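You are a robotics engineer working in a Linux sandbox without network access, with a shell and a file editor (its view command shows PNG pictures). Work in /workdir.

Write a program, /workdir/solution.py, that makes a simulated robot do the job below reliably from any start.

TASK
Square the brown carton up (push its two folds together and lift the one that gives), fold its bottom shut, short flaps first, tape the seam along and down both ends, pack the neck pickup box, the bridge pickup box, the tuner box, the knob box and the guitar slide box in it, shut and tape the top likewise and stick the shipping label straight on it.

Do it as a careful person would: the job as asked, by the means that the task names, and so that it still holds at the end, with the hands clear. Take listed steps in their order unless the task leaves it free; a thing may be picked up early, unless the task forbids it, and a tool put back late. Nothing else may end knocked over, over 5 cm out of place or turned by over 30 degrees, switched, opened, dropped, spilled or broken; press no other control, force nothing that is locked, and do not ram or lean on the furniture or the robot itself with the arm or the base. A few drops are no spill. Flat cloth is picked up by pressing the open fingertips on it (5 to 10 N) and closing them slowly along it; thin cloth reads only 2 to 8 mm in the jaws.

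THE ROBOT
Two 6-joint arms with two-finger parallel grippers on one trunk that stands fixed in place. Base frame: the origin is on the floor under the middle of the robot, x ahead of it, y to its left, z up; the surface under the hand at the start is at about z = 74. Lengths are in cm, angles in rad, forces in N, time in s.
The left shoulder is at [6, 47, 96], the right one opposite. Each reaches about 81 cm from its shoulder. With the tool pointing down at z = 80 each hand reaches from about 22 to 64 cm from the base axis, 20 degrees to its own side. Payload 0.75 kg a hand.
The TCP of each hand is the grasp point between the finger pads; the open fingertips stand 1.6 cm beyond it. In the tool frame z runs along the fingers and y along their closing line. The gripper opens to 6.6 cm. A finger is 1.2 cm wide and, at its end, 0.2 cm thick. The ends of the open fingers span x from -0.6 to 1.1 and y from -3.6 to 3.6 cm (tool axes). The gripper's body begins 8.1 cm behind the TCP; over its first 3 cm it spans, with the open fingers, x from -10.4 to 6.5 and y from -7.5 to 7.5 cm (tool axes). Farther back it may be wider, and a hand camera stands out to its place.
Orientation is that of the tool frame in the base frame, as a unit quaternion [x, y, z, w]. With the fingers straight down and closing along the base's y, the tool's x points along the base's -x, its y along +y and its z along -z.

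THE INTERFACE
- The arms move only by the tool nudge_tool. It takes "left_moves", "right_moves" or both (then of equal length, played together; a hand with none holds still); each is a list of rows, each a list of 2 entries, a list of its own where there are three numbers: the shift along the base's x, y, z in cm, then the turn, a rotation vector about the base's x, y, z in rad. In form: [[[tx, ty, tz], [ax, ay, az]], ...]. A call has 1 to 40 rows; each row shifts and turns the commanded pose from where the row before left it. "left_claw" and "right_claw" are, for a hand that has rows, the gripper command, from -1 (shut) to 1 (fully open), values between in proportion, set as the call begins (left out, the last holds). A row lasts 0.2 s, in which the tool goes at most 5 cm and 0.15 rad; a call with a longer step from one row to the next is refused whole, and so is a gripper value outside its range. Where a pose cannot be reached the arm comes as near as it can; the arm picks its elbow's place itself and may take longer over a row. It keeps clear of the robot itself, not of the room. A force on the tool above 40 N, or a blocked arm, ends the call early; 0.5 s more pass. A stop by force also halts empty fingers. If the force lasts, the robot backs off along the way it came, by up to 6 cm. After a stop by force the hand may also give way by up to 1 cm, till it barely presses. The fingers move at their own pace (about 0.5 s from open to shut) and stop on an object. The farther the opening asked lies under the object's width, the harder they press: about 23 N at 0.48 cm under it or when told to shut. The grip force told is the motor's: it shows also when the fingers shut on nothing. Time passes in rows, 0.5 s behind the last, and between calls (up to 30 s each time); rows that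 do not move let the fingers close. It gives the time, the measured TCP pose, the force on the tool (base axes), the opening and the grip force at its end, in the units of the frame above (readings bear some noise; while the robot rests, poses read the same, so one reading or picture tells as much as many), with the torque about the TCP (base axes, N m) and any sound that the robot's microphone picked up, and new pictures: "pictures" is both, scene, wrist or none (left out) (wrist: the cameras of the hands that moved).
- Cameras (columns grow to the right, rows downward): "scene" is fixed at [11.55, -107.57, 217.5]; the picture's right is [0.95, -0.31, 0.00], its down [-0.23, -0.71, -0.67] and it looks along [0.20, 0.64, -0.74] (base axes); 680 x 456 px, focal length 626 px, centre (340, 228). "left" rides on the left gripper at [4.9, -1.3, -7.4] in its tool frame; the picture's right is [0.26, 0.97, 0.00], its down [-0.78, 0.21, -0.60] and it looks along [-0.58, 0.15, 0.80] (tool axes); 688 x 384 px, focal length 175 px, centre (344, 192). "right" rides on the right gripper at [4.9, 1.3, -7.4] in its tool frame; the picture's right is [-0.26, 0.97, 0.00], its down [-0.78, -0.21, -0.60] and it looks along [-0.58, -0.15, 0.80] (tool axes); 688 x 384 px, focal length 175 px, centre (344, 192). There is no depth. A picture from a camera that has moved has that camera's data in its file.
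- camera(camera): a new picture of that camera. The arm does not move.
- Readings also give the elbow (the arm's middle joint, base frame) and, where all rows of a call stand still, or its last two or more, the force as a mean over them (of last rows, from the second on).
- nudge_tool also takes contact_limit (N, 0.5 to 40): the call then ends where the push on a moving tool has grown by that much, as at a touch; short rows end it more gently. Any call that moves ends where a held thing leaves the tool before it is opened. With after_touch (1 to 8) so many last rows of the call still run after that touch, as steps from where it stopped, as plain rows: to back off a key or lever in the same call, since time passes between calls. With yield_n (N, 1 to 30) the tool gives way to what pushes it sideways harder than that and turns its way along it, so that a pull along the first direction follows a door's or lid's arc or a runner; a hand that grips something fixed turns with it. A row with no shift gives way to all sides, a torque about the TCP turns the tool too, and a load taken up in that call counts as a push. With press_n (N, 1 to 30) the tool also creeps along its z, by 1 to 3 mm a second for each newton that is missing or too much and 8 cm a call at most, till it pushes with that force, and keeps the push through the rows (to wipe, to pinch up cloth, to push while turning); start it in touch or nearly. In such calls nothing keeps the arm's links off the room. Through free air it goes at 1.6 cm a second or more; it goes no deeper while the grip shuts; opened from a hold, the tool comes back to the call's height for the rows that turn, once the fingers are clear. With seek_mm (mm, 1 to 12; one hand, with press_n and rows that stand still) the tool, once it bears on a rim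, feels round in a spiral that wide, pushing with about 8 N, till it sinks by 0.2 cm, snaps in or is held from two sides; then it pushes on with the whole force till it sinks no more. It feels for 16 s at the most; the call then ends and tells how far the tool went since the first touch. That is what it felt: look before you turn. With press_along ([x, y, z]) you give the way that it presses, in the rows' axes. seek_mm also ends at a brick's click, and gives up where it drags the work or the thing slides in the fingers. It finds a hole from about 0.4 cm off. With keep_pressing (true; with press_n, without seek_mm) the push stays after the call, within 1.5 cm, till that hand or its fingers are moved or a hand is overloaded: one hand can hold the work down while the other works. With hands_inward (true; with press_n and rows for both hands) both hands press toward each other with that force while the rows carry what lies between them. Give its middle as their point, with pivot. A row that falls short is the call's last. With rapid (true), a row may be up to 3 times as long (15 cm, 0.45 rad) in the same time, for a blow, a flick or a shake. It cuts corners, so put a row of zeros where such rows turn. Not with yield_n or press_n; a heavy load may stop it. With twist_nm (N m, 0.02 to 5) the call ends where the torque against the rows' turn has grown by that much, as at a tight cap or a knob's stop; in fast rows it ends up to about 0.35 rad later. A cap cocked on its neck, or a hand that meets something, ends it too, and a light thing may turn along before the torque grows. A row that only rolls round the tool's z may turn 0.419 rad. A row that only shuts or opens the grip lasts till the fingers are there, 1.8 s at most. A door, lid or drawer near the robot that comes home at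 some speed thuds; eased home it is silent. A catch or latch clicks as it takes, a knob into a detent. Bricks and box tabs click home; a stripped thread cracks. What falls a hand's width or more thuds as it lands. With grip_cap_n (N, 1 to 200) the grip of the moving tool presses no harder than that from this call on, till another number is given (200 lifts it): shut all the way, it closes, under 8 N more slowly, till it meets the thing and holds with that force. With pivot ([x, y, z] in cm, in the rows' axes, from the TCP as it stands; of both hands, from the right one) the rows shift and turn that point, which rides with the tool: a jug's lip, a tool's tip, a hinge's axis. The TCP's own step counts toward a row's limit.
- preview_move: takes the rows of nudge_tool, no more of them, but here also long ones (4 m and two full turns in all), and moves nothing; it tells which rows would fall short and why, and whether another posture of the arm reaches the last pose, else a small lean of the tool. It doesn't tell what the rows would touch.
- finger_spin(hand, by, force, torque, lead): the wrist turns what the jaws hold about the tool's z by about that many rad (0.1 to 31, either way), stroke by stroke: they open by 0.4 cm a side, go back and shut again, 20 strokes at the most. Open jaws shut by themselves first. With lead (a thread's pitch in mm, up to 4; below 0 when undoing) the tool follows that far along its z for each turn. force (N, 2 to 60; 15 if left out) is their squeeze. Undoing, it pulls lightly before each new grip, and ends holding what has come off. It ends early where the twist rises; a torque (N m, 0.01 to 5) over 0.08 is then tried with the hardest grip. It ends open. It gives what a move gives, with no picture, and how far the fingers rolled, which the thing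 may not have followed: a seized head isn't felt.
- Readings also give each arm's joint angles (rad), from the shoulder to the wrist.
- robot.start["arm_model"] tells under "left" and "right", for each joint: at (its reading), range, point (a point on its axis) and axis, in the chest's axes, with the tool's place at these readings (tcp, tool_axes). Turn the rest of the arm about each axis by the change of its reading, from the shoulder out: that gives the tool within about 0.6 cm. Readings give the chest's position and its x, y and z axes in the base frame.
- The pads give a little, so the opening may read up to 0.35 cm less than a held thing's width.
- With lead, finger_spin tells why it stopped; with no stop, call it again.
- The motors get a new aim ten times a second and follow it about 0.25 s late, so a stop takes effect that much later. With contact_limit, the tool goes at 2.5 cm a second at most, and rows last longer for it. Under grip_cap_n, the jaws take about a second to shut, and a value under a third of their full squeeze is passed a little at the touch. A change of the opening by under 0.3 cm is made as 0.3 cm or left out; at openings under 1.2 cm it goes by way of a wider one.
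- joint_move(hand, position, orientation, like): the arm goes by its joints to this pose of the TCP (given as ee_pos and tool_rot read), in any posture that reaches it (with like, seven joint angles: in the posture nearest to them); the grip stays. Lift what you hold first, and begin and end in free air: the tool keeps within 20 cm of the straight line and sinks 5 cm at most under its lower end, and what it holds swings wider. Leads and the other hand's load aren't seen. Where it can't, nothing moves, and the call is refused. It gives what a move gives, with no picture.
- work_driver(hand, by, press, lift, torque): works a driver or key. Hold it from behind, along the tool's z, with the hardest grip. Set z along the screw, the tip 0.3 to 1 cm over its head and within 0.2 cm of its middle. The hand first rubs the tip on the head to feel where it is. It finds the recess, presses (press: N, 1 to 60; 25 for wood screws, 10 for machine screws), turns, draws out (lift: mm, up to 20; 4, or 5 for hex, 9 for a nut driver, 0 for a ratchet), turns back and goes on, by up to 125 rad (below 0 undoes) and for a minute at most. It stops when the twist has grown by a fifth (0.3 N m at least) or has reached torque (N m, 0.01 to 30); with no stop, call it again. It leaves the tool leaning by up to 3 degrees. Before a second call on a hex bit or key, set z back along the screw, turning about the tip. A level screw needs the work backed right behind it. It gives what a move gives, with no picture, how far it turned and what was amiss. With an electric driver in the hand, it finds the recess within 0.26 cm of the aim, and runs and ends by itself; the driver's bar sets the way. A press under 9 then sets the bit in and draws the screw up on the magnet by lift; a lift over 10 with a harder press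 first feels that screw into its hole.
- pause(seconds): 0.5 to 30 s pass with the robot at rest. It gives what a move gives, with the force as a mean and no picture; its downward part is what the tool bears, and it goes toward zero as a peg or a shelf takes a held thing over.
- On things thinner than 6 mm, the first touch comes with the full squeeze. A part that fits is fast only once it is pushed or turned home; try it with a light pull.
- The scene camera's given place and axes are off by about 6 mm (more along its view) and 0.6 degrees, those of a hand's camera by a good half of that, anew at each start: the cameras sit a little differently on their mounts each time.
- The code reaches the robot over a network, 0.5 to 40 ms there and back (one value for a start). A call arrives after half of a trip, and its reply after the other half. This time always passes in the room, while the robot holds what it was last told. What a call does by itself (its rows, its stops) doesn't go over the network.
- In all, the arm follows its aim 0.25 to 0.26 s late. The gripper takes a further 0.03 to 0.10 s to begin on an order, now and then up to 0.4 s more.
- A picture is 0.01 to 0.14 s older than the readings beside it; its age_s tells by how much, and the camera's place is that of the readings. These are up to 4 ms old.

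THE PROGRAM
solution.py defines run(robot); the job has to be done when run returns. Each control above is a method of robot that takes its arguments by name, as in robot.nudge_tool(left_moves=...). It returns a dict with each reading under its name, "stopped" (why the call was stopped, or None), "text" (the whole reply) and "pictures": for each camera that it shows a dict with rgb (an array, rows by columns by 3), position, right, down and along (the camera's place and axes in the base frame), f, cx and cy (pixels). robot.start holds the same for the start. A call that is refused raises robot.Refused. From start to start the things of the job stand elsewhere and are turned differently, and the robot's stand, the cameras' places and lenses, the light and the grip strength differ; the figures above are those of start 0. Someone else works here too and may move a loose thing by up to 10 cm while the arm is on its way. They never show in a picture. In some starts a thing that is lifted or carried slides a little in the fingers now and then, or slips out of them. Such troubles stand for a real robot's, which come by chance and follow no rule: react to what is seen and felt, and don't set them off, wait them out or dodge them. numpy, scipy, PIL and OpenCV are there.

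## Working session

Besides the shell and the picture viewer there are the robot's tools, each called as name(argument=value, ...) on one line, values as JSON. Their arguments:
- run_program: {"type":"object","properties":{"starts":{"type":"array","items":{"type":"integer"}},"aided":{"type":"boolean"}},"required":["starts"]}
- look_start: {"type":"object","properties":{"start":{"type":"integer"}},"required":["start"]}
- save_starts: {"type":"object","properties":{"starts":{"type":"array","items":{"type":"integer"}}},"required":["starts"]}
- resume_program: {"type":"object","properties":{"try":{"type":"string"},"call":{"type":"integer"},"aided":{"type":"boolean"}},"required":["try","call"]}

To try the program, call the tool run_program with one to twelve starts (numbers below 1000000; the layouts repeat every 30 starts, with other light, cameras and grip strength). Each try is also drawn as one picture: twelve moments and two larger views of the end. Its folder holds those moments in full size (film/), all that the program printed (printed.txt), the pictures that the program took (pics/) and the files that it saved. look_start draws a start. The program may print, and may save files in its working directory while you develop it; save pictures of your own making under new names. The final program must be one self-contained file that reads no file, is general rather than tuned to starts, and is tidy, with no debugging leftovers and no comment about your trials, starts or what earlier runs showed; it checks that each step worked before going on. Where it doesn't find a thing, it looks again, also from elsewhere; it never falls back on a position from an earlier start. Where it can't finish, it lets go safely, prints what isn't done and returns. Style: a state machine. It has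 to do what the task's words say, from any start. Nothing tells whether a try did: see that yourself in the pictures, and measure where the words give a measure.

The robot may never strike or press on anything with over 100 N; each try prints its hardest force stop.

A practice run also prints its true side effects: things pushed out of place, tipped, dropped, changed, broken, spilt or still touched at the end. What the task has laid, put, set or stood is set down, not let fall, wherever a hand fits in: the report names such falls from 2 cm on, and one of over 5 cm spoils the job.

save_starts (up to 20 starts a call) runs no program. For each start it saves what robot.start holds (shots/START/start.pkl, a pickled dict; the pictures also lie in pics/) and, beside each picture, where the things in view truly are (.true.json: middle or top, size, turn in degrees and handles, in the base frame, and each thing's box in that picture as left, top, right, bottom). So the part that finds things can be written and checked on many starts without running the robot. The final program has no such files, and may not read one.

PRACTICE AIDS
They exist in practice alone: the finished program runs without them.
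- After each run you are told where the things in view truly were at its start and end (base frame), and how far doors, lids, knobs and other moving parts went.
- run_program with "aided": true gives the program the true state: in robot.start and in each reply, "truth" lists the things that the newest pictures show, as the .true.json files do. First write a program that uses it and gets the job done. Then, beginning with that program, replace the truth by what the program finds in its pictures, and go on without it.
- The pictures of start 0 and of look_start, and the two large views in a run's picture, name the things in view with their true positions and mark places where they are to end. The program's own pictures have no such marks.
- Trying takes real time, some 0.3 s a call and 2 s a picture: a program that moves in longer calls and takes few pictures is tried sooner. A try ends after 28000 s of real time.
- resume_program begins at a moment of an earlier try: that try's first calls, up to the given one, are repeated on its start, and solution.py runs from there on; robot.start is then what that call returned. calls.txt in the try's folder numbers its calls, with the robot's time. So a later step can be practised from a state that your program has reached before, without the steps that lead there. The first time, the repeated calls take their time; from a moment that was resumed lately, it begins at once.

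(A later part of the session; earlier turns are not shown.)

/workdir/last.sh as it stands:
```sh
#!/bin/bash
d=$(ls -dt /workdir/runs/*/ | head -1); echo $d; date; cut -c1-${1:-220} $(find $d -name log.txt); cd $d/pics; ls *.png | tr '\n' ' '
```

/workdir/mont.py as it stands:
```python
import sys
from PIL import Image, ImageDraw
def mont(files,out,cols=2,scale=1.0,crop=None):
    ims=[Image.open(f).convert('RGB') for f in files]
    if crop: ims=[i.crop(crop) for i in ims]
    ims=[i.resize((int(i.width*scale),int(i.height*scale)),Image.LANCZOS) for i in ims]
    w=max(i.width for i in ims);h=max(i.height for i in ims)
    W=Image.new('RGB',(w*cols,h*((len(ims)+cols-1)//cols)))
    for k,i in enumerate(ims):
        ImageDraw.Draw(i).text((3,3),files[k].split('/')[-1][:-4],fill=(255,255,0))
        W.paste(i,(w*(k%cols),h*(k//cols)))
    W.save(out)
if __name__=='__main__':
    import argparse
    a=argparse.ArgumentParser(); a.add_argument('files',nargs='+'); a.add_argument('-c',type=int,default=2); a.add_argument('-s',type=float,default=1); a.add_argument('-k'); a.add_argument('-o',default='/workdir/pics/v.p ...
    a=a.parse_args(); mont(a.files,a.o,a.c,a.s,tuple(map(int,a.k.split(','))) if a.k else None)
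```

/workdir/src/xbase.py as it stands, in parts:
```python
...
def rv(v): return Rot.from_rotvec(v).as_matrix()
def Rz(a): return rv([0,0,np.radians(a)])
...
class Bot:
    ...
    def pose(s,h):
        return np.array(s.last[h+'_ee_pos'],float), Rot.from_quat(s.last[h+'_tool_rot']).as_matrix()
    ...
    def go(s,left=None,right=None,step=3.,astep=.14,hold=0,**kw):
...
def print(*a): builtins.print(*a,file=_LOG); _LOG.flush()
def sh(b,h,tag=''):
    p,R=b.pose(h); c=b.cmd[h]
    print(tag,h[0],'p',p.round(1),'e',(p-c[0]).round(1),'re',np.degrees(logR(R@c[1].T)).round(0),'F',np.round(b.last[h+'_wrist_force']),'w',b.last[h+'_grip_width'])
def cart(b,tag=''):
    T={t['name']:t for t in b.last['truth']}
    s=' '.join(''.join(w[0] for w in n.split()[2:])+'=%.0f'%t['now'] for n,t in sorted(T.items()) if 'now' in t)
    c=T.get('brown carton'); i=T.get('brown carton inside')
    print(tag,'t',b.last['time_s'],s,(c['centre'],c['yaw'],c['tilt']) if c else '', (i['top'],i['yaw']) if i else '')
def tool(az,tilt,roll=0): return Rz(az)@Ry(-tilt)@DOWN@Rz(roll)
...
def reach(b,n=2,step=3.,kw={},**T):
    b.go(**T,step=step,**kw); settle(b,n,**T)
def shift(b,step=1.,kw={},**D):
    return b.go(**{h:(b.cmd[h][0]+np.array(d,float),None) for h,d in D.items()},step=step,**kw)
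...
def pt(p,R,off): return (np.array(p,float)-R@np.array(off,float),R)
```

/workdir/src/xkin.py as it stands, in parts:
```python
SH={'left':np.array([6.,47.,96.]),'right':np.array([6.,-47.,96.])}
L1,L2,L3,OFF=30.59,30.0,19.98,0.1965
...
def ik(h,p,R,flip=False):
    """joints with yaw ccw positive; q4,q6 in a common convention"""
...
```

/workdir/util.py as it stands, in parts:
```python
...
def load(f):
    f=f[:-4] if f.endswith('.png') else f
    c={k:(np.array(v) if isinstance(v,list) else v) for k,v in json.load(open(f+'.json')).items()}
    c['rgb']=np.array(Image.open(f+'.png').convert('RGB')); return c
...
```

```bash
cd /workdir; cat >> src/xbase.py <<'E'
def at(b,h,off):
    p,R=b.pose(h); return p+R@np.array(off,float)
def touch(b,h,d,lim=4,**kw):
    n=int(np.ceil(np.linalg.norm(d)/.25))
    return b.go(**{h:(b.cmd[h][0]+np.array(d,float),None)},step=.25,contact_limit=lim,**kw)
W=np.array([0,0,1.])
E
cat > src/e5.py <<'E'
def run(robot):
    b=Bot(robot)
    C=np.array([48.6,16.4,74.]); yaw=-85; U=Rz(yaw)@[1,0,0]; V=Rz(yaw+90)@[1,0,0]
    P=lambda u,v,w: C+u*U+v*V+w*W
    loc=lambda p: np.array([(p-C)@U,(p-C)@V,p[2]-74]).round(2)
    F=(.25,-3.3,1.6)
    RL=tool(0,40,90); RR=tool(90,20,90)
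    b.go(left=pt(P(1,-11,8),RL,F),right=pt(P(29,-3,9),RR,F),left_claw=1,right_claw=1)
    reach(b,left=pt(P(1,-11,2.5),RL,F),right=pt(P(28.5,-3,2.5),RR,F),kw=dict(pictures='both')); cart(b)
    touch(b,'left',-W*4,5); sh(b,'left'); zl=loc(at(b,'left',F)); print('touch left',zl); cart(b)
    touch(b,'right',-W*4,5); sh(b,'right'); zr=loc(at(b,'right',F)); print('touch right',zr)
    b.go(left=pt(P(1,-11,zl[2]+2),RL,F)); b.go(left=pt(P(1,-15.5,zl[2]+2),RL,F))
    reach(b,n=3,left=pt(P(1,-15.5,zl[2]+.1),RL,F),kw=dict(pictures='wrist')); print(loc(at(b,'left',F)))
    for i in range(5):
        shift(b,left=V*.8,step=.4,kw=dict(pictures='wrist' if i in(2,4) else 'none')); print(loc(at(b,'left',F))); sh(b,'left'); cart(b)
    touch(b,'left',-W*2,6); sh(b,'left'); print(loc(at(b,'left',F))); cart(b)
    shift(b,left=-W*.8); sh(b,'left'); print(loc(at(b,'left',F))); cart(b)
    for a in (0,4,8,15,25):
        t=np.radians(a); r=15.2
        b.go(right=pt(P(11+r*np.cos(t)-.5,-3,zr[2]+.3+r*np.sin(t)),RR,F),step=.5); sh(b,'right'); print(loc(at(b,'right',F))); cart(b,a)
    b.go(right=(None,None),left=(None,None),pictures='both')
E
cat > mk.sh <<'E'
#!/bin/bash
cd /workdir; cat src/xbase.py src/xkin.py "$@" > solution.py; python3 -m py_compile solution.py
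E
chmod +x mk.sh; ./mk.sh src/e5.py
```

```text
(no output)
```

run_program(starts=[0], aided=true)

```text
start 0: the program ran to its end; ended at 28 s after 23 calls; force stops 0; side effects: ship carton left bottom is still touched; ship carton front bottom is still touched; picture: runs/015_start0/film.png
truly, at the start (base frame, cm): neck pickup box middle [37.0, 30.8, 75.8], turned -94.0 degrees; brown carton inside top [44.1, 16.1, 82.3], turned -85.0 degrees; bridge pickup box middle [45.2, 35.9, 75.8], turned 108.0 degrees; tuner box middle [42.2, 47.8, 75.7], turned 68.0 degrees; knob box middle [52.7, 52.9, 75.3], turned -149.0 degrees; guitar slide box middle [56.1, -40.3, 75.5], turned -136.0 degrees; shipping label middle [62.1, 35.0, 81.5], turned -97.0 degrees; brown carton back bottom flap middle [40.8, -0.3, 75.1], turned to 0.0 degrees (shut 90.0, open 0.0); brown carton back wall middle [49.9, 0.5, 75.1], turned to 178.0 degrees (shut 90.0, open 0.0); brown carton front bottom flap middle [39.5, 15.7, 74.2], turned to 0.0 degrees (shut 90.0, open 0.0); brown carton left bottom flap middle [39.6, 18.7, 74.8], turned to 0.0 degrees (shut 90.0, open 0.0); brown carton back top flap middle [59.0, 1.2, 75.1], turned to 0.0 degrees (shut 90.0, open 0.0); brown carton left wall middle [48.3, 19.4, 74.8], turned to 2.0 degrees (shut 90.0, open 0.0); red tape gun middle [50.7, -21.4, 76.9], turned 6.0 degrees; brown carton front top flap middle [57.7, 17.2, 74.2], turned to 0.0 degrees (shut 90.0, open 0.0); brown carton left top flap middle [57.0, 20.2, 74.8], turned to 0.0 degrees (shut 90.0, open 0.0)
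truly, at the end (base frame, cm): neck pickup box middle [37.0, 30.8, 75.8], turned -94.0 degrees; brown carton inside top [45.2, 16.0, 82.3], turned -87.0 degrees; bridge pickup box middle [45.2, 35.9, 75.8], turned 108.0 degrees; tuner box middle [42.2, 47.8, 75.7], turned 68.0 degrees; knob box middle [52.7, 52.9, 75.3], turned -149.0 degrees; guitar slide box middle [56.1, -40.3, 75.5], turned -136.0 degrees; shipping label middle [62.1, 35.0, 81.5], turned -97.0 degrees; brown carton front bottom flap middle [40.5, 15.8, 74.2], turned to -0.1 degrees (shut 90.0, open 0.0); brown carton left bottom flap middle [40.7, 18.8, 74.8], turned to 0.4 degrees (shut 90.0, open 0.0); brown carton back wall middle [50.4, 0.2, 75.1], turned to 178.0 degrees (shut 90.0, open 0.0); brown carton back bottom flap middle [41.3, -0.2, 75.1], turned to 0.0 degrees (shut 90.0, open 0.0); brown carton left wall middle [49.5, 19.2, 74.8], turned to 2.0 degrees (shut 90.0, open 0.0); brown carton back top flap middle [59.6, 0.7, 75.1], turned to 0.0 degrees (shut 90.0, open 0.0); red tape gun middle [50.7, -21.4, 76.9], turned 6.0 degrees; brown carton left top flap middle [58.2, 19.7, 74.8], turned to 0.0 degrees (shut 90.0, open 0.0); label feeder middle [64.6, 34.7, 77.7], turned -97.0 degrees
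truly, parts that move: brown carton back bottom flap turns from 90 (shut) to 0 (open) degrees: 0 at the start, 0 to 0 on the way, 0 at the end; brown carton back wall turns from 90 (shut) to 0 (open) degrees: 178 at the start, 178 to 178 on the way, 178 at the end; brown carton front bottom flap turns from 90 (shut) to 0 (open) degrees: 0 at the start, -0.1 to 0 on the way, -0.1 at the end; brown carton left bottom flap turns from 90 (shut) to 0 (open) degrees: 0 at the start, 0 to 0.4 on the way, 0.4 at the end; brown carton back top flap turns from 90 (shut) to 0 (open) degrees: 0 at the start, 0 to 0 on the way, 0 at the end; brown carton left wall turns from 90 (shut) to 0 (open) degrees: 2 at the start, 2 to 2 on the way, 2 at the end; brown carton front top flap turns from 90 (shut) to 0 (open) degrees: 0 at the start, 0 to 0 on the way, 0 at the end; brown carton left top flap turns from 90 (shut) to 0 (open) degrees: 0 at the start, 0 to 0 on the way, 0 at the end
```

```bash
cd /workdir; ./last.sh
```

```text
/workdir/runs/015_start0/
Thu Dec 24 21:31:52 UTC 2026
 t 5.7 bbf=0 btf=0 bw=178 fbf=0 lbf=0 ltf=0 lw=2 rbf=-0  ([44.1, 16.1, 82.3], -85.0)
STOP stopped in row 7 (left hand): the force on the tool changed by as much as was asked; the commanded pose now lies on the row's line, as far along as the tool got
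 l p [39.2 14.3 78.7] e [0. 0. 0.] re [0. 0. 0.] F [ 0. -0. -0.] w 6.53
touch left [  0.89 -10.97   1.36]
 t 7.6 bbf=0 btf=0 bw=178 fbf=-0 lbf=0 ltf=0 lw=2 rbf=-0  ([44.1, 16.1, 82.3], -85.0)
STOP stopped in row 10 (right hand): the force on the tool changed by as much as was asked; the commanded pose now lies on the row's line, as far along as the tool got
 r p [48.5 -9.5 77.7] e [0. 0. 0.] re [0. 0. 0.] F [-2. -1. -0.] w 6.59
touch right [28.34 -2.77  1.01]
[  1.07 -15.35   1.46]
[  0.76 -14.94   1.15]
 l p [35.3 14.  78.5] e [-0.1  0.1  0.3] re [ 0. -1.  0.] F [-4.  6.  4.] w 6.59
 t 14.2 bbf=0 btf=0 bw=178 fbf=-0 lbf=0 ltf=0 lw=2 rbf=-0  ([44.1, 16.1, 82.4], -85.0)
[  0.75 -14.18   1.11]
 l p [36.  14.1 78.4] e [-0.1  0.1  0.3] re [ 0. -0.  0.] F [-4.  5.  4.] w 6.59
 t 15.1 bbf=0 btf=0 bw=178 fbf=-0 lbf=0 ltf=0 lw=2 rbf=-0  ([44.1, 16.1, 82.4], -85.0)
[  0.71 -13.43   1.13]
 l p [36.8 14.2 78.5] e [-0.2  0.1  0.3] re [ 0. -0.  0.] F [-5.  5.  5.] w 6.59
 t 16.0 bbf=0 btf=0 bw=178 fbf=-0 lbf=0 ltf=0 lw=2 rbf=-0  ([44.1, 16.1, 82.4], -85.0)
[  0.79 -12.72   1.15]
 l p [37.5 14.2 78.5] e [-0.2  0.   0.3] re [ 0. -0.  0.] F [-5.  5.  5.] w 6.59
 t 16.9 bbf=0 btf=0 bw=178 fbf=-0 lbf=0 ltf=0 lw=2 rbf=-0  ([44.3, 16.1, 82.4], -86.0)
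[  0.8  -11.93   1.04]
 l p [38.3 14.3 78.4] e [-0.2  0.   0.2] re [ 0. -0.  0.] F [-4.  5.  4.] w 6.59
 t 17.8 bbf=0 btf=0 bw=178 fbf=-0 lbf=0 ltf=0 lw=2 rbf=-0  ([45.1, 16.0, 82.4], -87.0)
STOP stopped in row 5 (left hand): the force on the tool changed by as much as was asked; the commanded pose now lies on the row's line, as far along as the tool got
 l p [38.5 14.2 77.9] e [0. 0. 0.] re [0. 0. 0.] F [-0.  0.  1.] w 6.51
[  0.84 -11.7    0.59]
 t 19.4 bbf=0 btf=0 bw=178 fbf=-0 lbf=0 ltf=0 lw=2 rbf=-0  ([45.1, 16.0, 82.4], -87.0)
 l p [38.5 14.2 77.9] e [ 0.  -0.1  0.8] re [ 0. -0. -0.] F [-7.  8. 14.] w 6.53
[  0.89 -11.67   0.57]
 t 20.1 bbf=0 btf=0 bw=178 fbf=-0 lbf=0 ltf=0 lw=2 rbf=-0  ([45.1, 16.0, 82.3], -87.0)
 r p [48.  -7.1 78.2] e [-0.1 -0.2  0.3] re [ 0. -0. -0.] F [-10.  -7.   2.] w 6.59
[25.84 -3.13  1.57]
0 t 21.9 bbf=0 btf=0 bw=178 fbf=-0 lbf=0 ltf=0 lw=2 rbf=-0  ([45.1, 16.0, 82.3], -87.0)
 r p [47.8 -7.2 78.4] e [-0.3 -0.3 -0.6] re [-1.  1. -0.] F [-3. -2. -1.] w 6.59
[25.96 -3.32  1.76]
4 t 23.0 bbf=0 btf=0 bw=178 fbf=-0 lbf=0 ltf=0 lw=2 rbf=-0  ([45.1, 16.0, 82.3], -87.0)
 r p [47.8 -7.2 78.7] e [-0.3 -0.4 -1.4] re [-1.  1. -0.] F [-0.  0. -6.] w 6.59
[26.02 -3.4   2.09]
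8 t 24.1 bbf=0 btf=0 bw=178 fbf=-0 lbf=0 ltf=0 lw=2 rbf=-0  ([45.2, 16.0, 82.3], -87.0)
 r p [47.7 -6.9 80.2] e [-0.4 -0.5 -1.6] re [-1.  1. -0.] F [ 0. -0. -5.] w 6.59
[25.7  -3.5   3.68]
15 t 25.6 bbf=0 btf=0 bw=178 fbf=-0 lbf=0 ltf=0 lw=2 rbf=-0  ([45.2, 16.0, 82.3], -87.0)
 r p [47.7 -5.8 82.6] e [-0.3 -0.4 -1.8] re [-1.  1.  0.] F [ 1.  1. -6.] w 6.59
[24.66 -3.39  6.  ]
25 t 27.3 bbf=0 btf=0 bw=178 fbf=-0 lbf=0 ltf=0 lw=2 rbf=-0  ([45.2, 16.0, 82.3], -87.0)
000_left.png 000_right.png 000_scene.png 002_left.png 002_right.png 002_scene.png 010_left.png 014_left.png 017_left.png 027_left.png 027_right.png 027_scene.png 
```

```bash
cd /workdir; d=runs/015_start0; python3 mont.py $d/pics/014_left.png $d/pics/027_left.png $d/pics/002_right.png $d/pics/027_scene.png -c 2 -s 1; cat $d/calls.txt | cut -c1-100
```

```text
1 3.1 s nudge_tool
2 4.3 s nudge_tool
3 5.0 s nudge_tool
4 5.7 s nudge_tool
5 7.6 s nudge_tool
6 10.2 s nudge_tool
7 10.9 s nudge_tool
8 11.8 s nudge_tool
9 12.5 s nudge_tool
10 13.2 s nudge_tool
11 14.2 s nudge_tool
12 15.1 s nudge_tool
13 16.0 s nudge_tool
14 16.9 s nudge_tool
15 17.8 s nudge_tool
16 19.4 s nudge_tool
17 20.1 s nudge_tool
18 21.9 s nudge_tool
19 23.0 s nudge_tool
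20 24.1 s nudge_tool
21 25.6 s nudge_tool
22 27.3 s nudge_tool
23 28.1 s nudge_tool
```

View /workdir/pics/v.png

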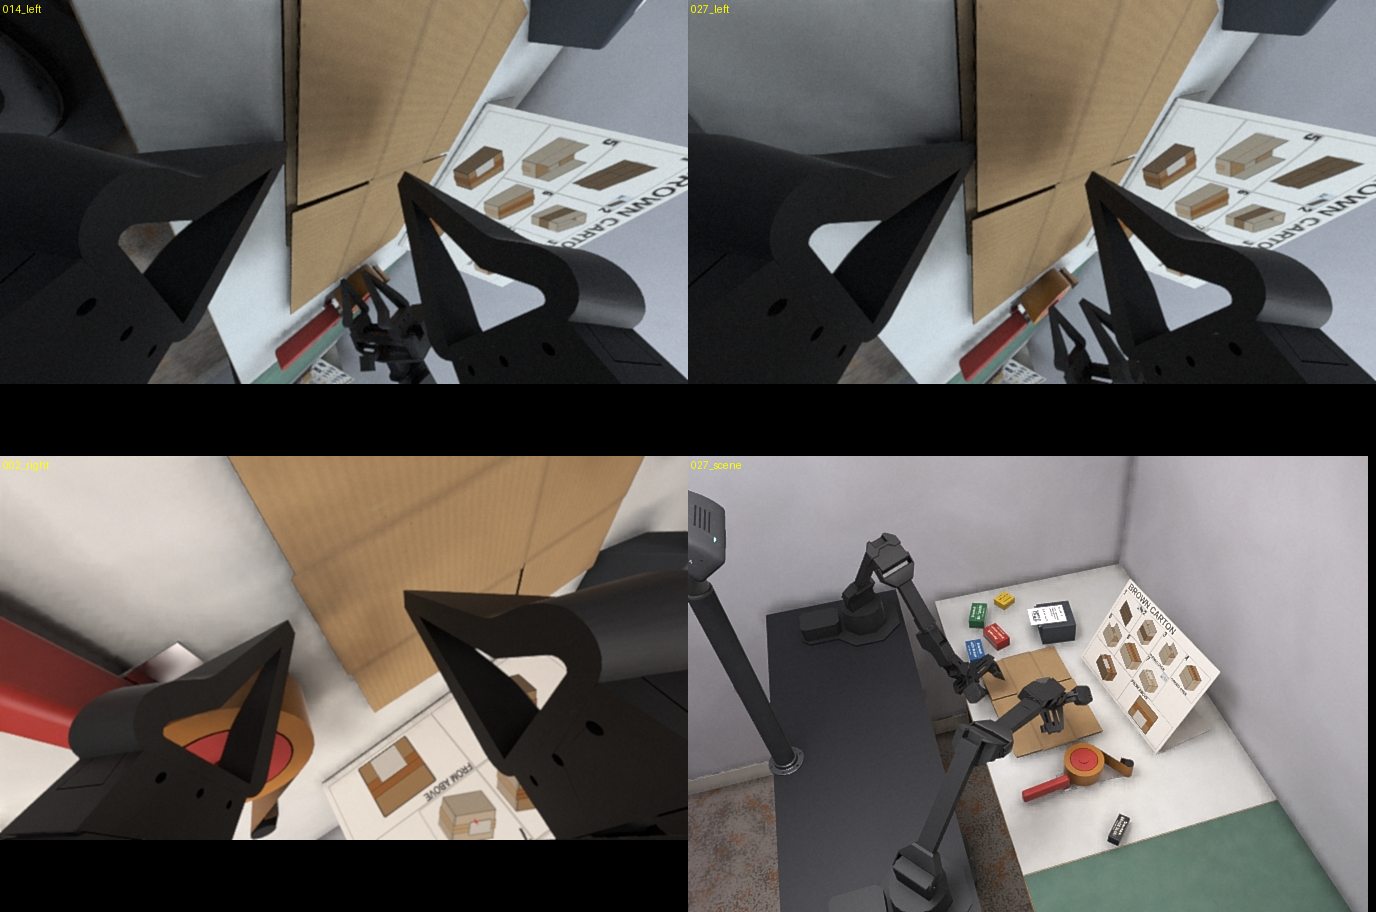

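```bash
cd /workdir; cat >> src/xbase.py <<'E'
def keep(b,run,call):
    L=pickle.load(open('/workdir/runs/%s/calls.pkl'%run,'rb'))
    for c,o in L:
        if abs(o['time_s']-b.last['time_s'])<.06: b.cmd=dict(c); return
    print('no match')
E
find runs/015_start0 -name calls.pkl
cat > src/e6.py <<'E'
def run(robot):
    b=Bot(robot)
    C=np.array([49.7,16.2,74.]); yaw=-87; U=Rz(yaw)@[1,0,0]; V=Rz(yaw+90)@[1,0,0]
    P=lambda u,v,w: C+u*U+v*V+w*W
    loc=lambda p: np.array([(p-C)@U,(p-C)@V,p[2]-74]).round(2)
    F=(.25,-3.3,1.6)
    RL=tool(0,40,90); RR=tool(90,20,90)
    b.go(right=pt(P(28.5,-3,3),RR,F))
    b.go(right=pt(P(28.5,-3,1.5),RR,F)); sh(b,'right')
    touch(b,'right',-W*4,7); sh(b,'right'); zr=loc(at(b,'right',F)); print('touch right',zr)
    shift(b,right=W*.3)
    shift(b,right=-U*2.2,step=.4); sh(b,'right'); print(loc(at(b,'right',F))); cart(b)
    for a in (4,8,15,25,40):
        t=np.radians(a); r=15.0
        b.go(right=pt(P(11+r*np.cos(t)-.5,-3,zr[2]+.8+r*np.sin(t)),RR,F),step=.5,pictures='both' if a in(15,40) else 'none'); sh(b,'right'); print(loc(at(b,'right',F))); cart(b,a)
E
./mk.sh src/e6.py
```

```text
runs/015_start0/calls.pkl
```

resume_program(try="015_start0", call=17, aided=true)

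```text
start 0: the program ran to its end; ended at 35 s after 10 calls; force stops 0; side effects: ship carton left bottom is still touched; ship carton front bottom is still touched; picture: runs/016_start0/film.png
truly, at the start (base frame, cm): neck pickup box middle [37.0, 30.8, 75.8], turned -94.0 degrees; brown carton inside top [44.1, 16.1, 82.3], turned -85.0 degrees; bridge pickup box middle [45.2, 35.9, 75.8], turned 108.0 degrees; tuner box middle [42.2, 47.8, 75.7], turned 68.0 degrees; knob box middle [52.7, 52.9, 75.3], turned -149.0 degrees; guitar slide box middle [56.1, -40.3, 75.5], turned -136.0 degrees; shipping label middle [62.1, 35.0, 81.5], turned -97.0 degrees; brown carton back bottom flap middle [40.8, -0.3, 75.1], turned to 0.0 degrees (shut 90.0, open 0.0); brown carton back wall middle [49.9, 0.5, 75.1], turned to 178.0 degrees (shut 90.0, open 0.0); brown carton front bottom flap middle [39.5, 15.7, 74.2], turned to 0.0 degrees (shut 90.0, open 0.0); brown carton left bottom flap middle [39.6, 18.7, 74.8], turned to 0.0 degrees (shut 90.0, open 0.0); brown carton back top flap middle [59.0, 1.2, 75.1], turned to 0.0 degrees (shut 90.0, open 0.0); brown carton left wall middle [48.3, 19.4, 74.8], turned to 2.0 degrees (shut 90.0, open 0.0); red tape gun middle [50.7, -21.4, 76.9], turned 6.0 degrees; brown carton front top flap middle [57.7, 17.2, 74.2], turned to 0.0 degrees (shut 90.0, open 0.0); brown carton left top flap middle [57.0, 20.2, 74.8], turned to 0.0 degrees (shut 90.0, open 0.0)
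truly, at the end (base frame, cm): neck pickup box middle [36.9, 31.2, 75.8], turned -93.0 degrees; brown carton inside top [45.3, 16.6, 82.3], turned -85.0 degrees; bridge pickup box middle [45.2, 35.9, 75.8], turned 108.0 degrees; tuner box middle [42.2, 47.8, 75.7], turned 68.0 degrees; knob box middle [52.7, 52.9, 75.3], turned -149.0 degrees; guitar slide box middle [56.1, -40.3, 75.5], turned -136.0 degrees; shipping label middle [62.1, 35.0, 81.5], turned -97.0 degrees; brown carton front bottom flap middle [40.7, 16.2, 74.2], turned to -0.0 degrees (shut 90.0, open 0.0); brown carton left bottom flap middle [40.8, 19.2, 74.8], turned to 0.2 degrees (shut 90.0, open 0.0); brown carton left wall middle [49.5, 20.0, 74.9], turned to 2.1 degrees (shut 90.0, open 0.0); brown carton back wall middle [51.2, 1.0, 75.1], turned to 177.9 degrees (shut 90.0, open 0.0); brown carton back bottom flap middle [42.1, 0.2, 75.1], turned to 0.1 degrees (shut 90.0, open 0.0); brown carton back top flap middle [60.3, 1.9, 75.1], turned to 0.1 degrees (shut 90.0, open 0.0); brown carton left top flap middle [58.2, 20.8, 74.8], turned to 0.0 degrees (shut 90.0, open 0.0); red tape gun middle [50.7, -21.4, 76.9], turned 6.0 degrees; carton leaflet middle [81.5, 1.0, 87.3], turned -81.0 degrees
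truly, parts that move: brown carton back bottom flap turns from 90 (shut) to 0 (open) degrees: 0 at the start, 0 to 0.1 on the way, 0.1 at the end; brown carton back wall turns from 90 (shut) to 0 (open) degrees: 178 at the start, 163.2 to 178 on the way, 177.9 at the end; brown carton front bottom flap turns from 90 (shut) to 0 (open) degrees: 0 at the start, -0.1 to 0 on the way, -0 at the end; brown carton left bottom flap turns from 90 (shut) to 0 (open) degrees: 0 at the start, 0 to 1.1 on the way, 0.2 at the end; brown carton back top flap turns from 90 (shut) to 0 (open) degrees: 0 at the start, 0 to 0.1 on the way, 0.1 at the end; brown carton left wall turns from 90 (shut) to 0 (open) degrees: 2 at the start, 2 to 16.8 on the way, 2.1 at the end; brown carton front top flap turns from 90 (shut) to 0 (open) degrees: 0 at the start, 0 to 0 on the way, 0 at the end; brown carton left top flap turns from 90 (shut) to 0 (open) degrees: 0 at the start, 0 to 0 on the way, 0 at the end
```

```bash
cd /workdir; ./last.sh
```

```text
/workdir/runs/016_start0/
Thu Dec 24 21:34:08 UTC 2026
 r p [48.6 -9.7 78.6] e [0.1 0.2 0.5] re [ 0. -0. -0.] F [-1. -0.  2.] w 6.59
STOP stopped in row 12 (right hand): the force on the tool changed by as much as was asked; the commanded pose now lies on the row's line, as far along as the tool got
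 r p [48.1 -9.  76.6] e [0. 0. 0.] re [0. 0. 0.] F [-2.  0. -2.] w 6.57
touch right [27.61 -3.21 -0.07]
 r p [49.2 -8.3 77.2] e [ 1.2 -1.5  0.3] re [-0. -0. -1.] F [-10. -12.   2.] w 6.59
[26.93 -2.13  0.56]
 t 27.0 bbf=0 btf=0 bw=178 fbf=-0 ftf=0 lbf=0 ltf=0 lw=2  ([45.3, 16.3, 82.4], -86.0)
 r p [49.2 -8.2 78. ] e [ 0.9 -1.4 -0.4] re [-0.  0. -1.] F [-4. -8. -2.] w 6.59
[26.89 -2.19  1.34]
4 t 28.3 bbf=0 btf=0 bw=175 fbf=-0 ftf=0 lbf=0 ltf=0 lw=5  ([45.3, 16.4, 82.4], -86.0)
 r p [49.1 -8.2 78.2] e [ 0.8 -1.5 -1.2] re [-1.  1. -1.] F [ 0. -3. -6.] w 6.59
[26.9  -2.35  1.62]
8 t 29.4 bbf=0 btf=0 bw=175 fbf=-0 ftf=0 lbf=0 ltf=0 lw=5  ([45.2, 16.4, 82.4], -86.0)
 r p [49.1 -8.  79.5] e [ 0.8 -1.7 -1.7] re [-1.  1. -1.] F [ 3. -2. -7.] w 6.59
[26.73 -2.39  2.94]
15 t 30.8 bbf=0 btf=0 bw=170 fbf=-0 lbf=0 ltf=0 lw=10 rbf=-0  ([45.2, 16.4, 82.4], -86.0)
 r p [49.4 -7.4 81.8] e [ 1.2 -1.9 -2. ] re [-2.  1. -2.] F [ 2. -4. -8.] w 6.59
[26.13 -2.05  5.2 ]
25 t 32.5 bbf=0 btf=0 bw=163 fbf=-0 lbf=1 ltf=0 lw=17 rbf=-0  ([45.3, 16.6, 82.4], -85.0)
 r p [48.6 -3.5 86.9] e [ 0.5 -0.1 -0.1] re [ 0.  0. -1.] F [-10.  -7.  -2.] w 6.59
[22.15 -2.53 10.31]
40 t 34.6 bbf=0 btf=0 bw=178 fbf=-0 lbf=0 ltf=0 lw=2  ([45.3, 16.6, 82.3], -85.0)
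031_right.png 031_scene.png 033_right.png 033_scene.png 
```

```bash
cd /workdir; cat >> src/xbase.py <<'E'
def feel(b,h,d,lim=7,run=1.2):
    d=np.array(d,float); n=d/np.linalg.norm(d)
    shift(b,**{h:n*run},step=.6)
    return touch(b,h,d-n*run,lim)
E
cat > src/e7.py <<'E'
def run(robot):
    b=Bot(robot)
    C=np.array([48.6,16.4,74.]); yaw=-85; U=Rz(yaw)@[1,0,0]; V=Rz(yaw+90)@[1,0,0]
    P=lambda u,v,w: C+u*U+v*V+w*W
    loc=lambda p: np.array([(p-C)@U,(p-C)@V,p[2]-74]).round(2)
    F=(.25,-3.3,1.6); T=(.25,0,1.6)
    RL=tool(0,45,90); RR=tool(90,20,90)
    b.go(left=pt(P(2,-15.5,8),RL,T),right=pt(P(30,-3,9),RR,F),left_claw=-1,right_claw=1,pictures='scene')
    b.go(left=pt(P(2,-15.5,3.5),RL,T),right=pt(P(30,-3,3.5),RR,F))
    feel(b,'left',-W*6); zl=loc(at(b,'left',T)); print('touch left',zl)
    feel(b,'right',-W*6); zr=loc(at(b,'right',F)); print('touch right',zr)
    shift(b,left=W*1.5)
    reach(b,n=4,left=pt(P(2,-15,zl[2]+.6),RL,T)); print(loc(at(b,'left',T)))
    shift(b,left=V*3.3,step=.4,kw=dict(pictures='wrist')); print(loc(at(b,'left',T))); sh(b,'left'); cart(b)
    shift(b,left=-W*1.8,step=.4,kw=dict(pictures='wrist')); sh(b,'left'); print(loc(at(b,'left',T))); cart(b)
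    C=C+V*1.
    shift(b,right=-U*3.6,step=.4); sh(b,'right'); print(loc(at(b,'right',F))); cart(b)
    for a in (8,15,25,40,55,70,85,95):
        t=np.radians(a); r=15.2; d=min(2.,a/15); RR=tool(90,20+min(20,a*.7),90)
        b.go(right=pt(P(11+r*np.cos(t)-.5,-2,zr[2]+1.2+r*np.sin(t)),RR,np.array(F)-[0,0,d]),step=.7,pictures='scene' if a in(40,95) else 'none'); sh(b,'right'); print(loc(at(b,'right',F))); cart(b,a)
    b.go(right=(None,None),hold=10); cart(b)
    for i in range(4):
        shift(b,right=U*2.5); cart(b)
    b.go(right=(None,None),hold=15,pictures='scene'); cart(b)
E
./mk.sh src/e7.py
```

```text
(no output)
```

run_program(starts=[0], aided=true)

```text
start 0: the program ran to its end; ended at 43 s after 26 calls; force stops 1, the hardest at 40 N; side effects: ship carton front bottom is still touched; ship carton left bottom is still touched; picture: runs/017_start0/film.png
truly, at the start (base frame, cm): neck pickup box middle [37.0, 30.8, 75.8], turned -94.0 degrees; brown carton inside top [44.1, 16.1, 82.3], turned -85.0 degrees; bridge pickup box middle [45.2, 35.9, 75.8], turned 108.0 degrees; tuner box middle [42.2, 47.8, 75.7], turned 68.0 degrees; knob box middle [52.7, 52.9, 75.3], turned -149.0 degrees; guitar slide box middle [56.1, -40.3, 75.5], turned -136.0 degrees; shipping label middle [62.1, 35.0, 81.5], turned -97.0 degrees; brown carton back bottom flap middle [40.8, -0.3, 75.1], turned to 0.0 degrees (shut 90.0, open 0.0); brown carton back wall middle [49.9, 0.5, 75.1], turned to 178.0 degrees (shut 90.0, open 0.0); brown carton front bottom flap middle [39.5, 15.7, 74.2], turned to 0.0 degrees (shut 90.0, open 0.0); brown carton left bottom flap middle [39.6, 18.7, 74.8], turned to 0.0 degrees (shut 90.0, open 0.0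); brown carton back top flap middle [59.0, 1.2, 75.1], turned to 0.0 degrees (shut 90.0, open 0.0); brown carton left wall middle [48.3, 19.4, 74.8], turned to 2.0 degrees (shut 90.0, open 0.0); red tape gun middle [50.7, -21.4, 76.9], turned 6.0 degrees; brown carton front top flap middle [57.7, 17.2, 74.2], turned to 0.0 degrees (shut 90.0, open 0.0); brown carton left top flap middle [57.0, 20.2, 74.8], turned to 0.0 degrees (shut 90.0, open 0.0)
truly, at the end (base frame, cm): neck pickup box middle [37.0, 30.8, 75.8], turned -94.0 degrees; brown carton inside top [45.1, 16.0, 82.4], turned -87.0 degrees; bridge pickup box middle [45.2, 35.9, 75.8], turned 108.0 degrees; tuner box middle [42.2, 47.8, 75.7], turned 68.0 degrees; knob box middle [52.7, 52.9, 75.3], turned -149.0 degrees; guitar slide box middle [56.1, -40.3, 75.5], turned -136.0 degrees; shipping label middle [62.1, 35.0, 81.5], turned -97.0 degrees; brown carton front bottom flap middle [40.5, 15.7, 74.2], turned to -0.1 degrees (shut 90.0, open 0.0); brown carton left bottom flap middle [40.7, 18.7, 74.8], turned to 0.3 degrees (shut 90.0, open 0.0); brown carton back bottom flap middle [41.4, -0.2, 75.1], turned to 0.0 degrees (shut 90.0, open 0.0); brown carton left wall middle [49.4, 19.3, 74.8], turned to 2.0 degrees (shut 90.0, open 0.0); brown carton back wall middle [50.5, 0.3, 75.1], turned to 178.0 degrees (shut 90.0, open 0.0); brown carton back top flap middle [59.7, 0.9, 75.1], turned to 0.0 degrees (shut 90.0, open 0.0); brown carton front top flap middle [58.7, 16.8, 74.2], turned to 0.1 degrees (shut 90.0, open 0.0); brown carton left top flap middle [58.1, 19.8, 74.8], turned to 0.0 degrees (shut 90.0, open 0.0); red tape gun middle [50.7, -21.4, 76.9], turned 6.0 degrees
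truly, parts that move: brown carton back bottom flap turns from 90 (shut) to 0 (open) degrees: 0 at the start, 0 to 0 on the way, 0 at the end; brown carton back wall turns from 90 (shut) to 0 (open) degrees: 178 at the start, 178 to 178 on the way, 178 at the end; brown carton front bottom flap turns from 90 (shut) to 0 (open) degrees: 0 at the start, -0.1 to 0 on the way, -0.1 at the end; brown carton left bottom flap turns from 90 (shut) to 0 (open) degrees: 0 at the start, -0.3 to 0.5 on the way, 0.3 at the end; brown carton back top flap turns from 90 (shut) to 0 (open) degrees: 0 at the start, 0 to 0 on the way, 0 at the end; brown carton left wall turns from 90 (shut) to 0 (open) degrees: 2 at the start, 2 to 2 on the way, 2 at the end; brown carton front top flap turns from 90 (shut) to 0 (open) degrees: 0 at the start, 0 to 0.1 on the way, 0.1 at the end; brown carton left top flap turns from 90 (shut) to 0 (open) degrees: 0 at the start, 0 to 0 on the way, 0 at the end
```

```bash
cd /workdir; ./last.sh
```

```text
/workdir/runs/017_start0/
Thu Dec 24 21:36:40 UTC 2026
STOP stopped in row 12 (left hand): the force on the tool changed by as much as was asked; the commanded pose now lies on the row's line, as far along as the tool got
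touch left [  1.53 -15.48   0.25]
STOP stopped in row 10 (right hand): the force on the tool changed by as much as was asked; the commanded pose now lies on the row's line, as far along as the tool got
touch right [29.79 -3.11  1.84]
[  2.14 -14.99   0.78]
[  2.16 -11.93   0.81]
 l p [35.8 13.  75.9] e [-0.3  0.   0.1] re [0. 0. 0.] F [-4.  5.  4.] w 0.0
 t 16.3 bbf=0 btf=0 bw=178 fbf=0 lbf=-0 ltf=0 lw=2  ([45.1, 16.0, 82.4], -86.0)
STOP stopped in row 5 (left hand): the force on the tool passed its limit at 40 N (the readings are from after the stop); the commanded pose is now the measured one
 l p [35.9 12.8 75.6] e [0. 0. 0.] re [0. 0. 0.] F [ 1. -2.  1.] w 0.0
[  2.28 -11.75   0.52]
 t 18.1 bbf=0 btf=0 bw=178 fbf=-0 lbf=0 ltf=0 lw=2  ([45.1, 16.0, 82.4], -87.0)
 r p [47.9 -7.7 78.8] e [-0.1 -0.3  0.3] re [-0.  0.  0.] F [-10.  -9.   1.] w 6.59
[26.46 -4.29  2.17]
 t 20.4 bbf=0 btf=0 bw=178 fbf=-0 lbf=0 ltf=0 lw=2  ([45.1, 16.0, 82.4], -87.0)
 r p [49.9 -6.8 81.7] e [-0.2 -0.2  0.1] re [-1.  0.  0.] F [-11.  -7.   3.] w 6.59
[25.5  -2.17  4.84]
8 t 22.1 bbf=0 btf=0 bw=178 fbf=-0 lbf=0 ltf=0 lw=2  ([45.1, 16.0, 82.4], -87.0)
 r p [49.8 -6.5 81.9] e [-0.3 -0.2 -1.3] re [-1.  1.  0.] F [14.  9. -4.] w 6.59
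[24.96 -2.29  4.88]
15 t 23.2 bbf=0 btf=0 bw=178 fbf=-0 lbf=0 ltf=0 lw=2  ([45.1, 16.0, 82.4], -87.0)
 r p [49.7 -5.3 84.1] e [-0.3 -0.1 -1.3] re [-1.  1.  0.] F [14. 10. -4.] w 6.59
[23.4  -2.25  6.9 ]
25 t 24.6 bbf=0 btf=0 bw=178 fbf=-0 lbf=0 ltf=0 lw=2  ([45.1, 16.0, 82.4], -87.0)
 r p [49.6 -3.3 86.7] e [-0.2 -0.3 -2. ] re [-2.  2. -0.] F [ 1.  0. -6.] w 6.59
[21.24 -2.18  9.38]
40 t 26.3 bbf=0 btf=0 bw=178 fbf=-0 lbf=0 ltf=0 lw=2  ([45.1, 16.0, 82.4], -87.0)
 r p [49.6 -0.1 91.4] e [ 0.1 -0.   0.1] re [-0.  0. -0.] F [-13. -10.  -1.] w 6.59
[17.99 -1.85 14.05]
55 t 28.0 bbf=0 btf=0 bw=178 fbf=-0 lbf=0 ltf=0 lw=2  ([45.1, 16.0, 82.4], -87.0)
 r p [49.4  3.4 93.1] e [ 0.2 -0.  -0. ] re [-1.  0. -0.] F [-15. -13.  -1.] w 6.59
[14.51 -1.73 15.8 ]
70 t 29.7 bbf=0 btf=0 bw=178 fbf=-0 lbf=0 ltf=0 lw=2  ([45.1, 16.0, 82.4], -87.0)
 r p [49.2  6.1 93.7] e [ 0.3 -1.3 -0.3] re [-1.  0. -0.] F [-6. -6.  1.] w 6.59
[11.85 -1.74 16.4 ]
85 t 31.3 bbf=0 btf=0 bw=178 fbf=-0 lbf=0 ltf=0 lw=2  ([45.1, 16.0, 82.4], -87.0)
 r p [49.1  6.  93. ] e [ 0.4 -3.9 -1. ] re [-1.  1. -0.] F [4. 4. 0.] w 6.59
[11.89 -1.83 15.72]
95 t 32.0 bbf=0 btf=0 bw=178 fbf=-0 lbf=0 ltf=0 lw=2  ([45.1, 16.0, 82.4], -87.0)
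 t 34.7 bbf=0 btf=0 bw=178 fbf=-0 lbf=0 ltf=0 lw=2  ([45.1, 16.0, 82.4], -87.0)
 t 35.8 bbf=0 btf=0 bw=178 fbf=-0 lbf=0 ltf=0 lw=2  ([45.1, 16.0, 82.4], -87.0)
 t 37.0 bbf=0 btf=0 bw=178 fbf=-0 lbf=0 ltf=0 lw=2  ([45.1, 16.0, 82.4], -87.0)
 t 38.1 bbf=0 btf=0 bw=178 fbf=-0 lbf=0 ltf=0 lw=2  ([45.1, 16.0, 82.4], -87.0)
 t 39.2 bbf=0 btf=0 bw=178 fbf=-0 lbf=0 ltf=0 lw=2  ([45.1, 16.0, 82.4], -87.0)
 t 42.9 bbf=0 btf=0 bw=178 fbf=-0 lbf=0 ltf=0 lw=2  ([45.1, 16.0, 82.4], -87.0)
000_left.png 000_right.png 000_scene.png 001_scene.png 011_left.png 013_left.png 019_scene.png 023_scene.png 030_scene.png 
```

```bash
cd /workdir; cat > c.py <<'E'
from util import *
import builtins,glob
pr=builtins.print
def qm(h,o):
    q=np.array(o[h+'_joint angles']); q=np.delete(q,2)
    if h=='left': q=q*[-1,1,1,-1,1,-1]
    return q
for run in ['017_start0']:
    L=pickle.load(open(f'runs/{run}/calls.pkl','rb'))
    for h in ('right','left'):
        prev=None;pc=None
        for c,o in L:
            qc=ik(h,*c[h]); p=np.array(o[h+'_ee_pos']); R=Rot.from_quat(o[h+'_tool_rot']).as_matrix(); q=ik(h,p,R)
            if qc is None or q is None: continue
            if prev is not None and np.abs(qc-pc).max()>1e-6:
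                pr(h[0],'dq',np.round(1000*(q-prev)).astype(int),'e',np.round(1000*(q-qc)).astype(int),'F',o[h+'_wrist_force'],o[h+'_ft_torque'],'S' if o['stopped'] else '')
            prev=q;pc=qc
E
python3 c.py
```

```text
r dq [   0   84   42   34 -118  -58] e [ -2 -25  20   9  -5  -5] F [1.1, 1.6, 3.3] [-0.15, 0.11, 0.09] 
r dq [  0   8   0   5 -20  -3] e [ -2 -37  20   5  -5   3] F [1.8, 1.3, 3.5] [-0.15, 0.1, 0.07] 
r dq [ 0  1 -2 -8 14  4] e [ 0  1 -2 -8 14  4] F [-0.9, -1.1, -2.0] [0.11, -0.15, -0.1] 
r dq [  58   49 -109  -27   31   92] e [ -1 -11   9  -5   9   3] F [-10.2, -8.6, 1.2] [0.15, -0.12, -0.11] 
r dq [ -33   19 -121   71   87  -43] e [  1  -4   0 -11  13  10] F [-11.3, -7.1, 2.8] [-0.03, -0.21, -0.02] 
r dq [-15 -11  38  99 -33 -77] e [  2  23  -7 -17   9  12] F [14.0, 9.4, -3.6] [-0.16, 0.12, 0.1] 
r dq [-12 -36  36 148 -28 -99] e [  5  24 -10 -22   8  20] F [13.9, 9.6, -4.3] [-0.15, 0.1, 0.14] 
r dq [ 22  -2 -70  11  35  58] e [  0  31  -3 -16   4  17] F [1.1, 0.4, -6.2] [0.06, -0.15, -0.12] 
r dq [  46    7 -167  -62   73  135] e [  1   2 -11 -13   8  16] F [-12.6, -10.0, -0.7] [0.16, -0.07, -0.12] 
r dq [  50  110 -268  -68  105  151] e [ -1  14 -32 -14  20  20] F [-15.0, -12.6, -1.3] [0.16, -0.1, -0.1] 
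r dq [-26 -60 142  19 -32 -61] e [ -48 -118  279   38  -81 -117] F [18.3, 15.1, -1.3] [-0.24, 0.07, 0.11] 
r dq [-38 -70 127  33 -29 -72] e [-51 -76 192  32 -42 -96] F [16.4, 12.4, -1.4] [-0.18, 0.07, 0.13] 
r dq [-42 -61 109  31 -13 -74] e [-56 -59 155  29 -20 -92] F [15.8, 11.2, -0.6] [-0.16, 0.13, 0.13] 
l dq [  -3  127    1  124  -32 -171] e [  7 -18  12  -6  -8  13] F [-0.6, 0.5, 3.2] [0.14, -0.11, 0.17] 
l dq [  0  38   1  39 -11 -47] e [  7 -15  19   1 -12   9] F [-1.7, 3.7, 4.2] [0.13, -0.1, 0.22] 
l dq [ 0  0 -1 -4  0  4] e [ 0  0 -1 -4  0  4] F [-0.1, 3.7, 2.1] [0.02, -0.12, 0.01] 
l dq [  1 -26   4 -43   4  54] e [ 1 19 -7 -8 -2  7] F [1.9, -3.1, -7.4] [-0.13, 0.16, -0.22] 
l dq [  6  10 -11  24   0 -24] e [ 0 -9 11 -4 -1  7] F [-1.7, 5.1, 4.9] [0.12, -0.16, 0.24] 
l dq [  1  12 -16   2  -2  -7] e [ 0 -5  4 -6 -4  6] F [-2.2, 5.6, 3.4] [-0.1, 0.18, -0.16] 
l dq [ 76  17 -42  29 -26  43] e [ -8  -4   4 -16   7   3] F [-3.7, 5.3, 3.8] [0.06, -0.17, 0.23] 
l dq [0 0 0 0 0 0] e [0 0 0 0 0 0] F [0.2, -0.5, -0.5] [0.28, -0.32, 0.18] 
```

```bash
cd /workdir; cat >> src/xkin.py <<'E'
def fk(h,q):
    a=q[1]+OFF; F=rv([0,0,q[0]]); e=a+q[2]-OFF
    w=SH[h]+F@np.array([L1*np.sin(a)+L2*np.sin(e),0,L1*np.cos(a)+L2*np.cos(e)])
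    R=F@rv([0,q[1]+q[2],0])@rv([0,0,q[3]])@rv([0,q[4],0])@rv([0,0,q[5]])
    return w+L3*R[:,2],R
E
cat > src/e8.py <<'E'
def run(robot):
    import time
    b=Bot(robot); rng=np.random.default_rng(0)
    for r,z,t,az in ((40,98,0,25),(52,95,10,-5),(62,100,45,10),(30,96,10,10),(48,98,40,30)):
        base={}
        for h,s in (('left',-1),('right',1)):
            a=s*az; R=tool(a,t,30*s); base[h]=ik(h,SH[h]*[1,1,0]+Rz(a)@[r,0,z],R)
        q={h:base[h].copy() for h in base}
        b.go(**{h:fk(h,q[h]) for h in q})
        for i in range(12):
            for h in q: q[h]=base[h]+rng.uniform(-1,1,6)*(.06 if i<8 else .15)*[1,.7,1,1,1,1]
            b.go(**{h:fk(h,q[h]) for h in q},step=1. if i%2 else 4.)
E
./mk.sh src/e8.py
```

```text
(no output)
```

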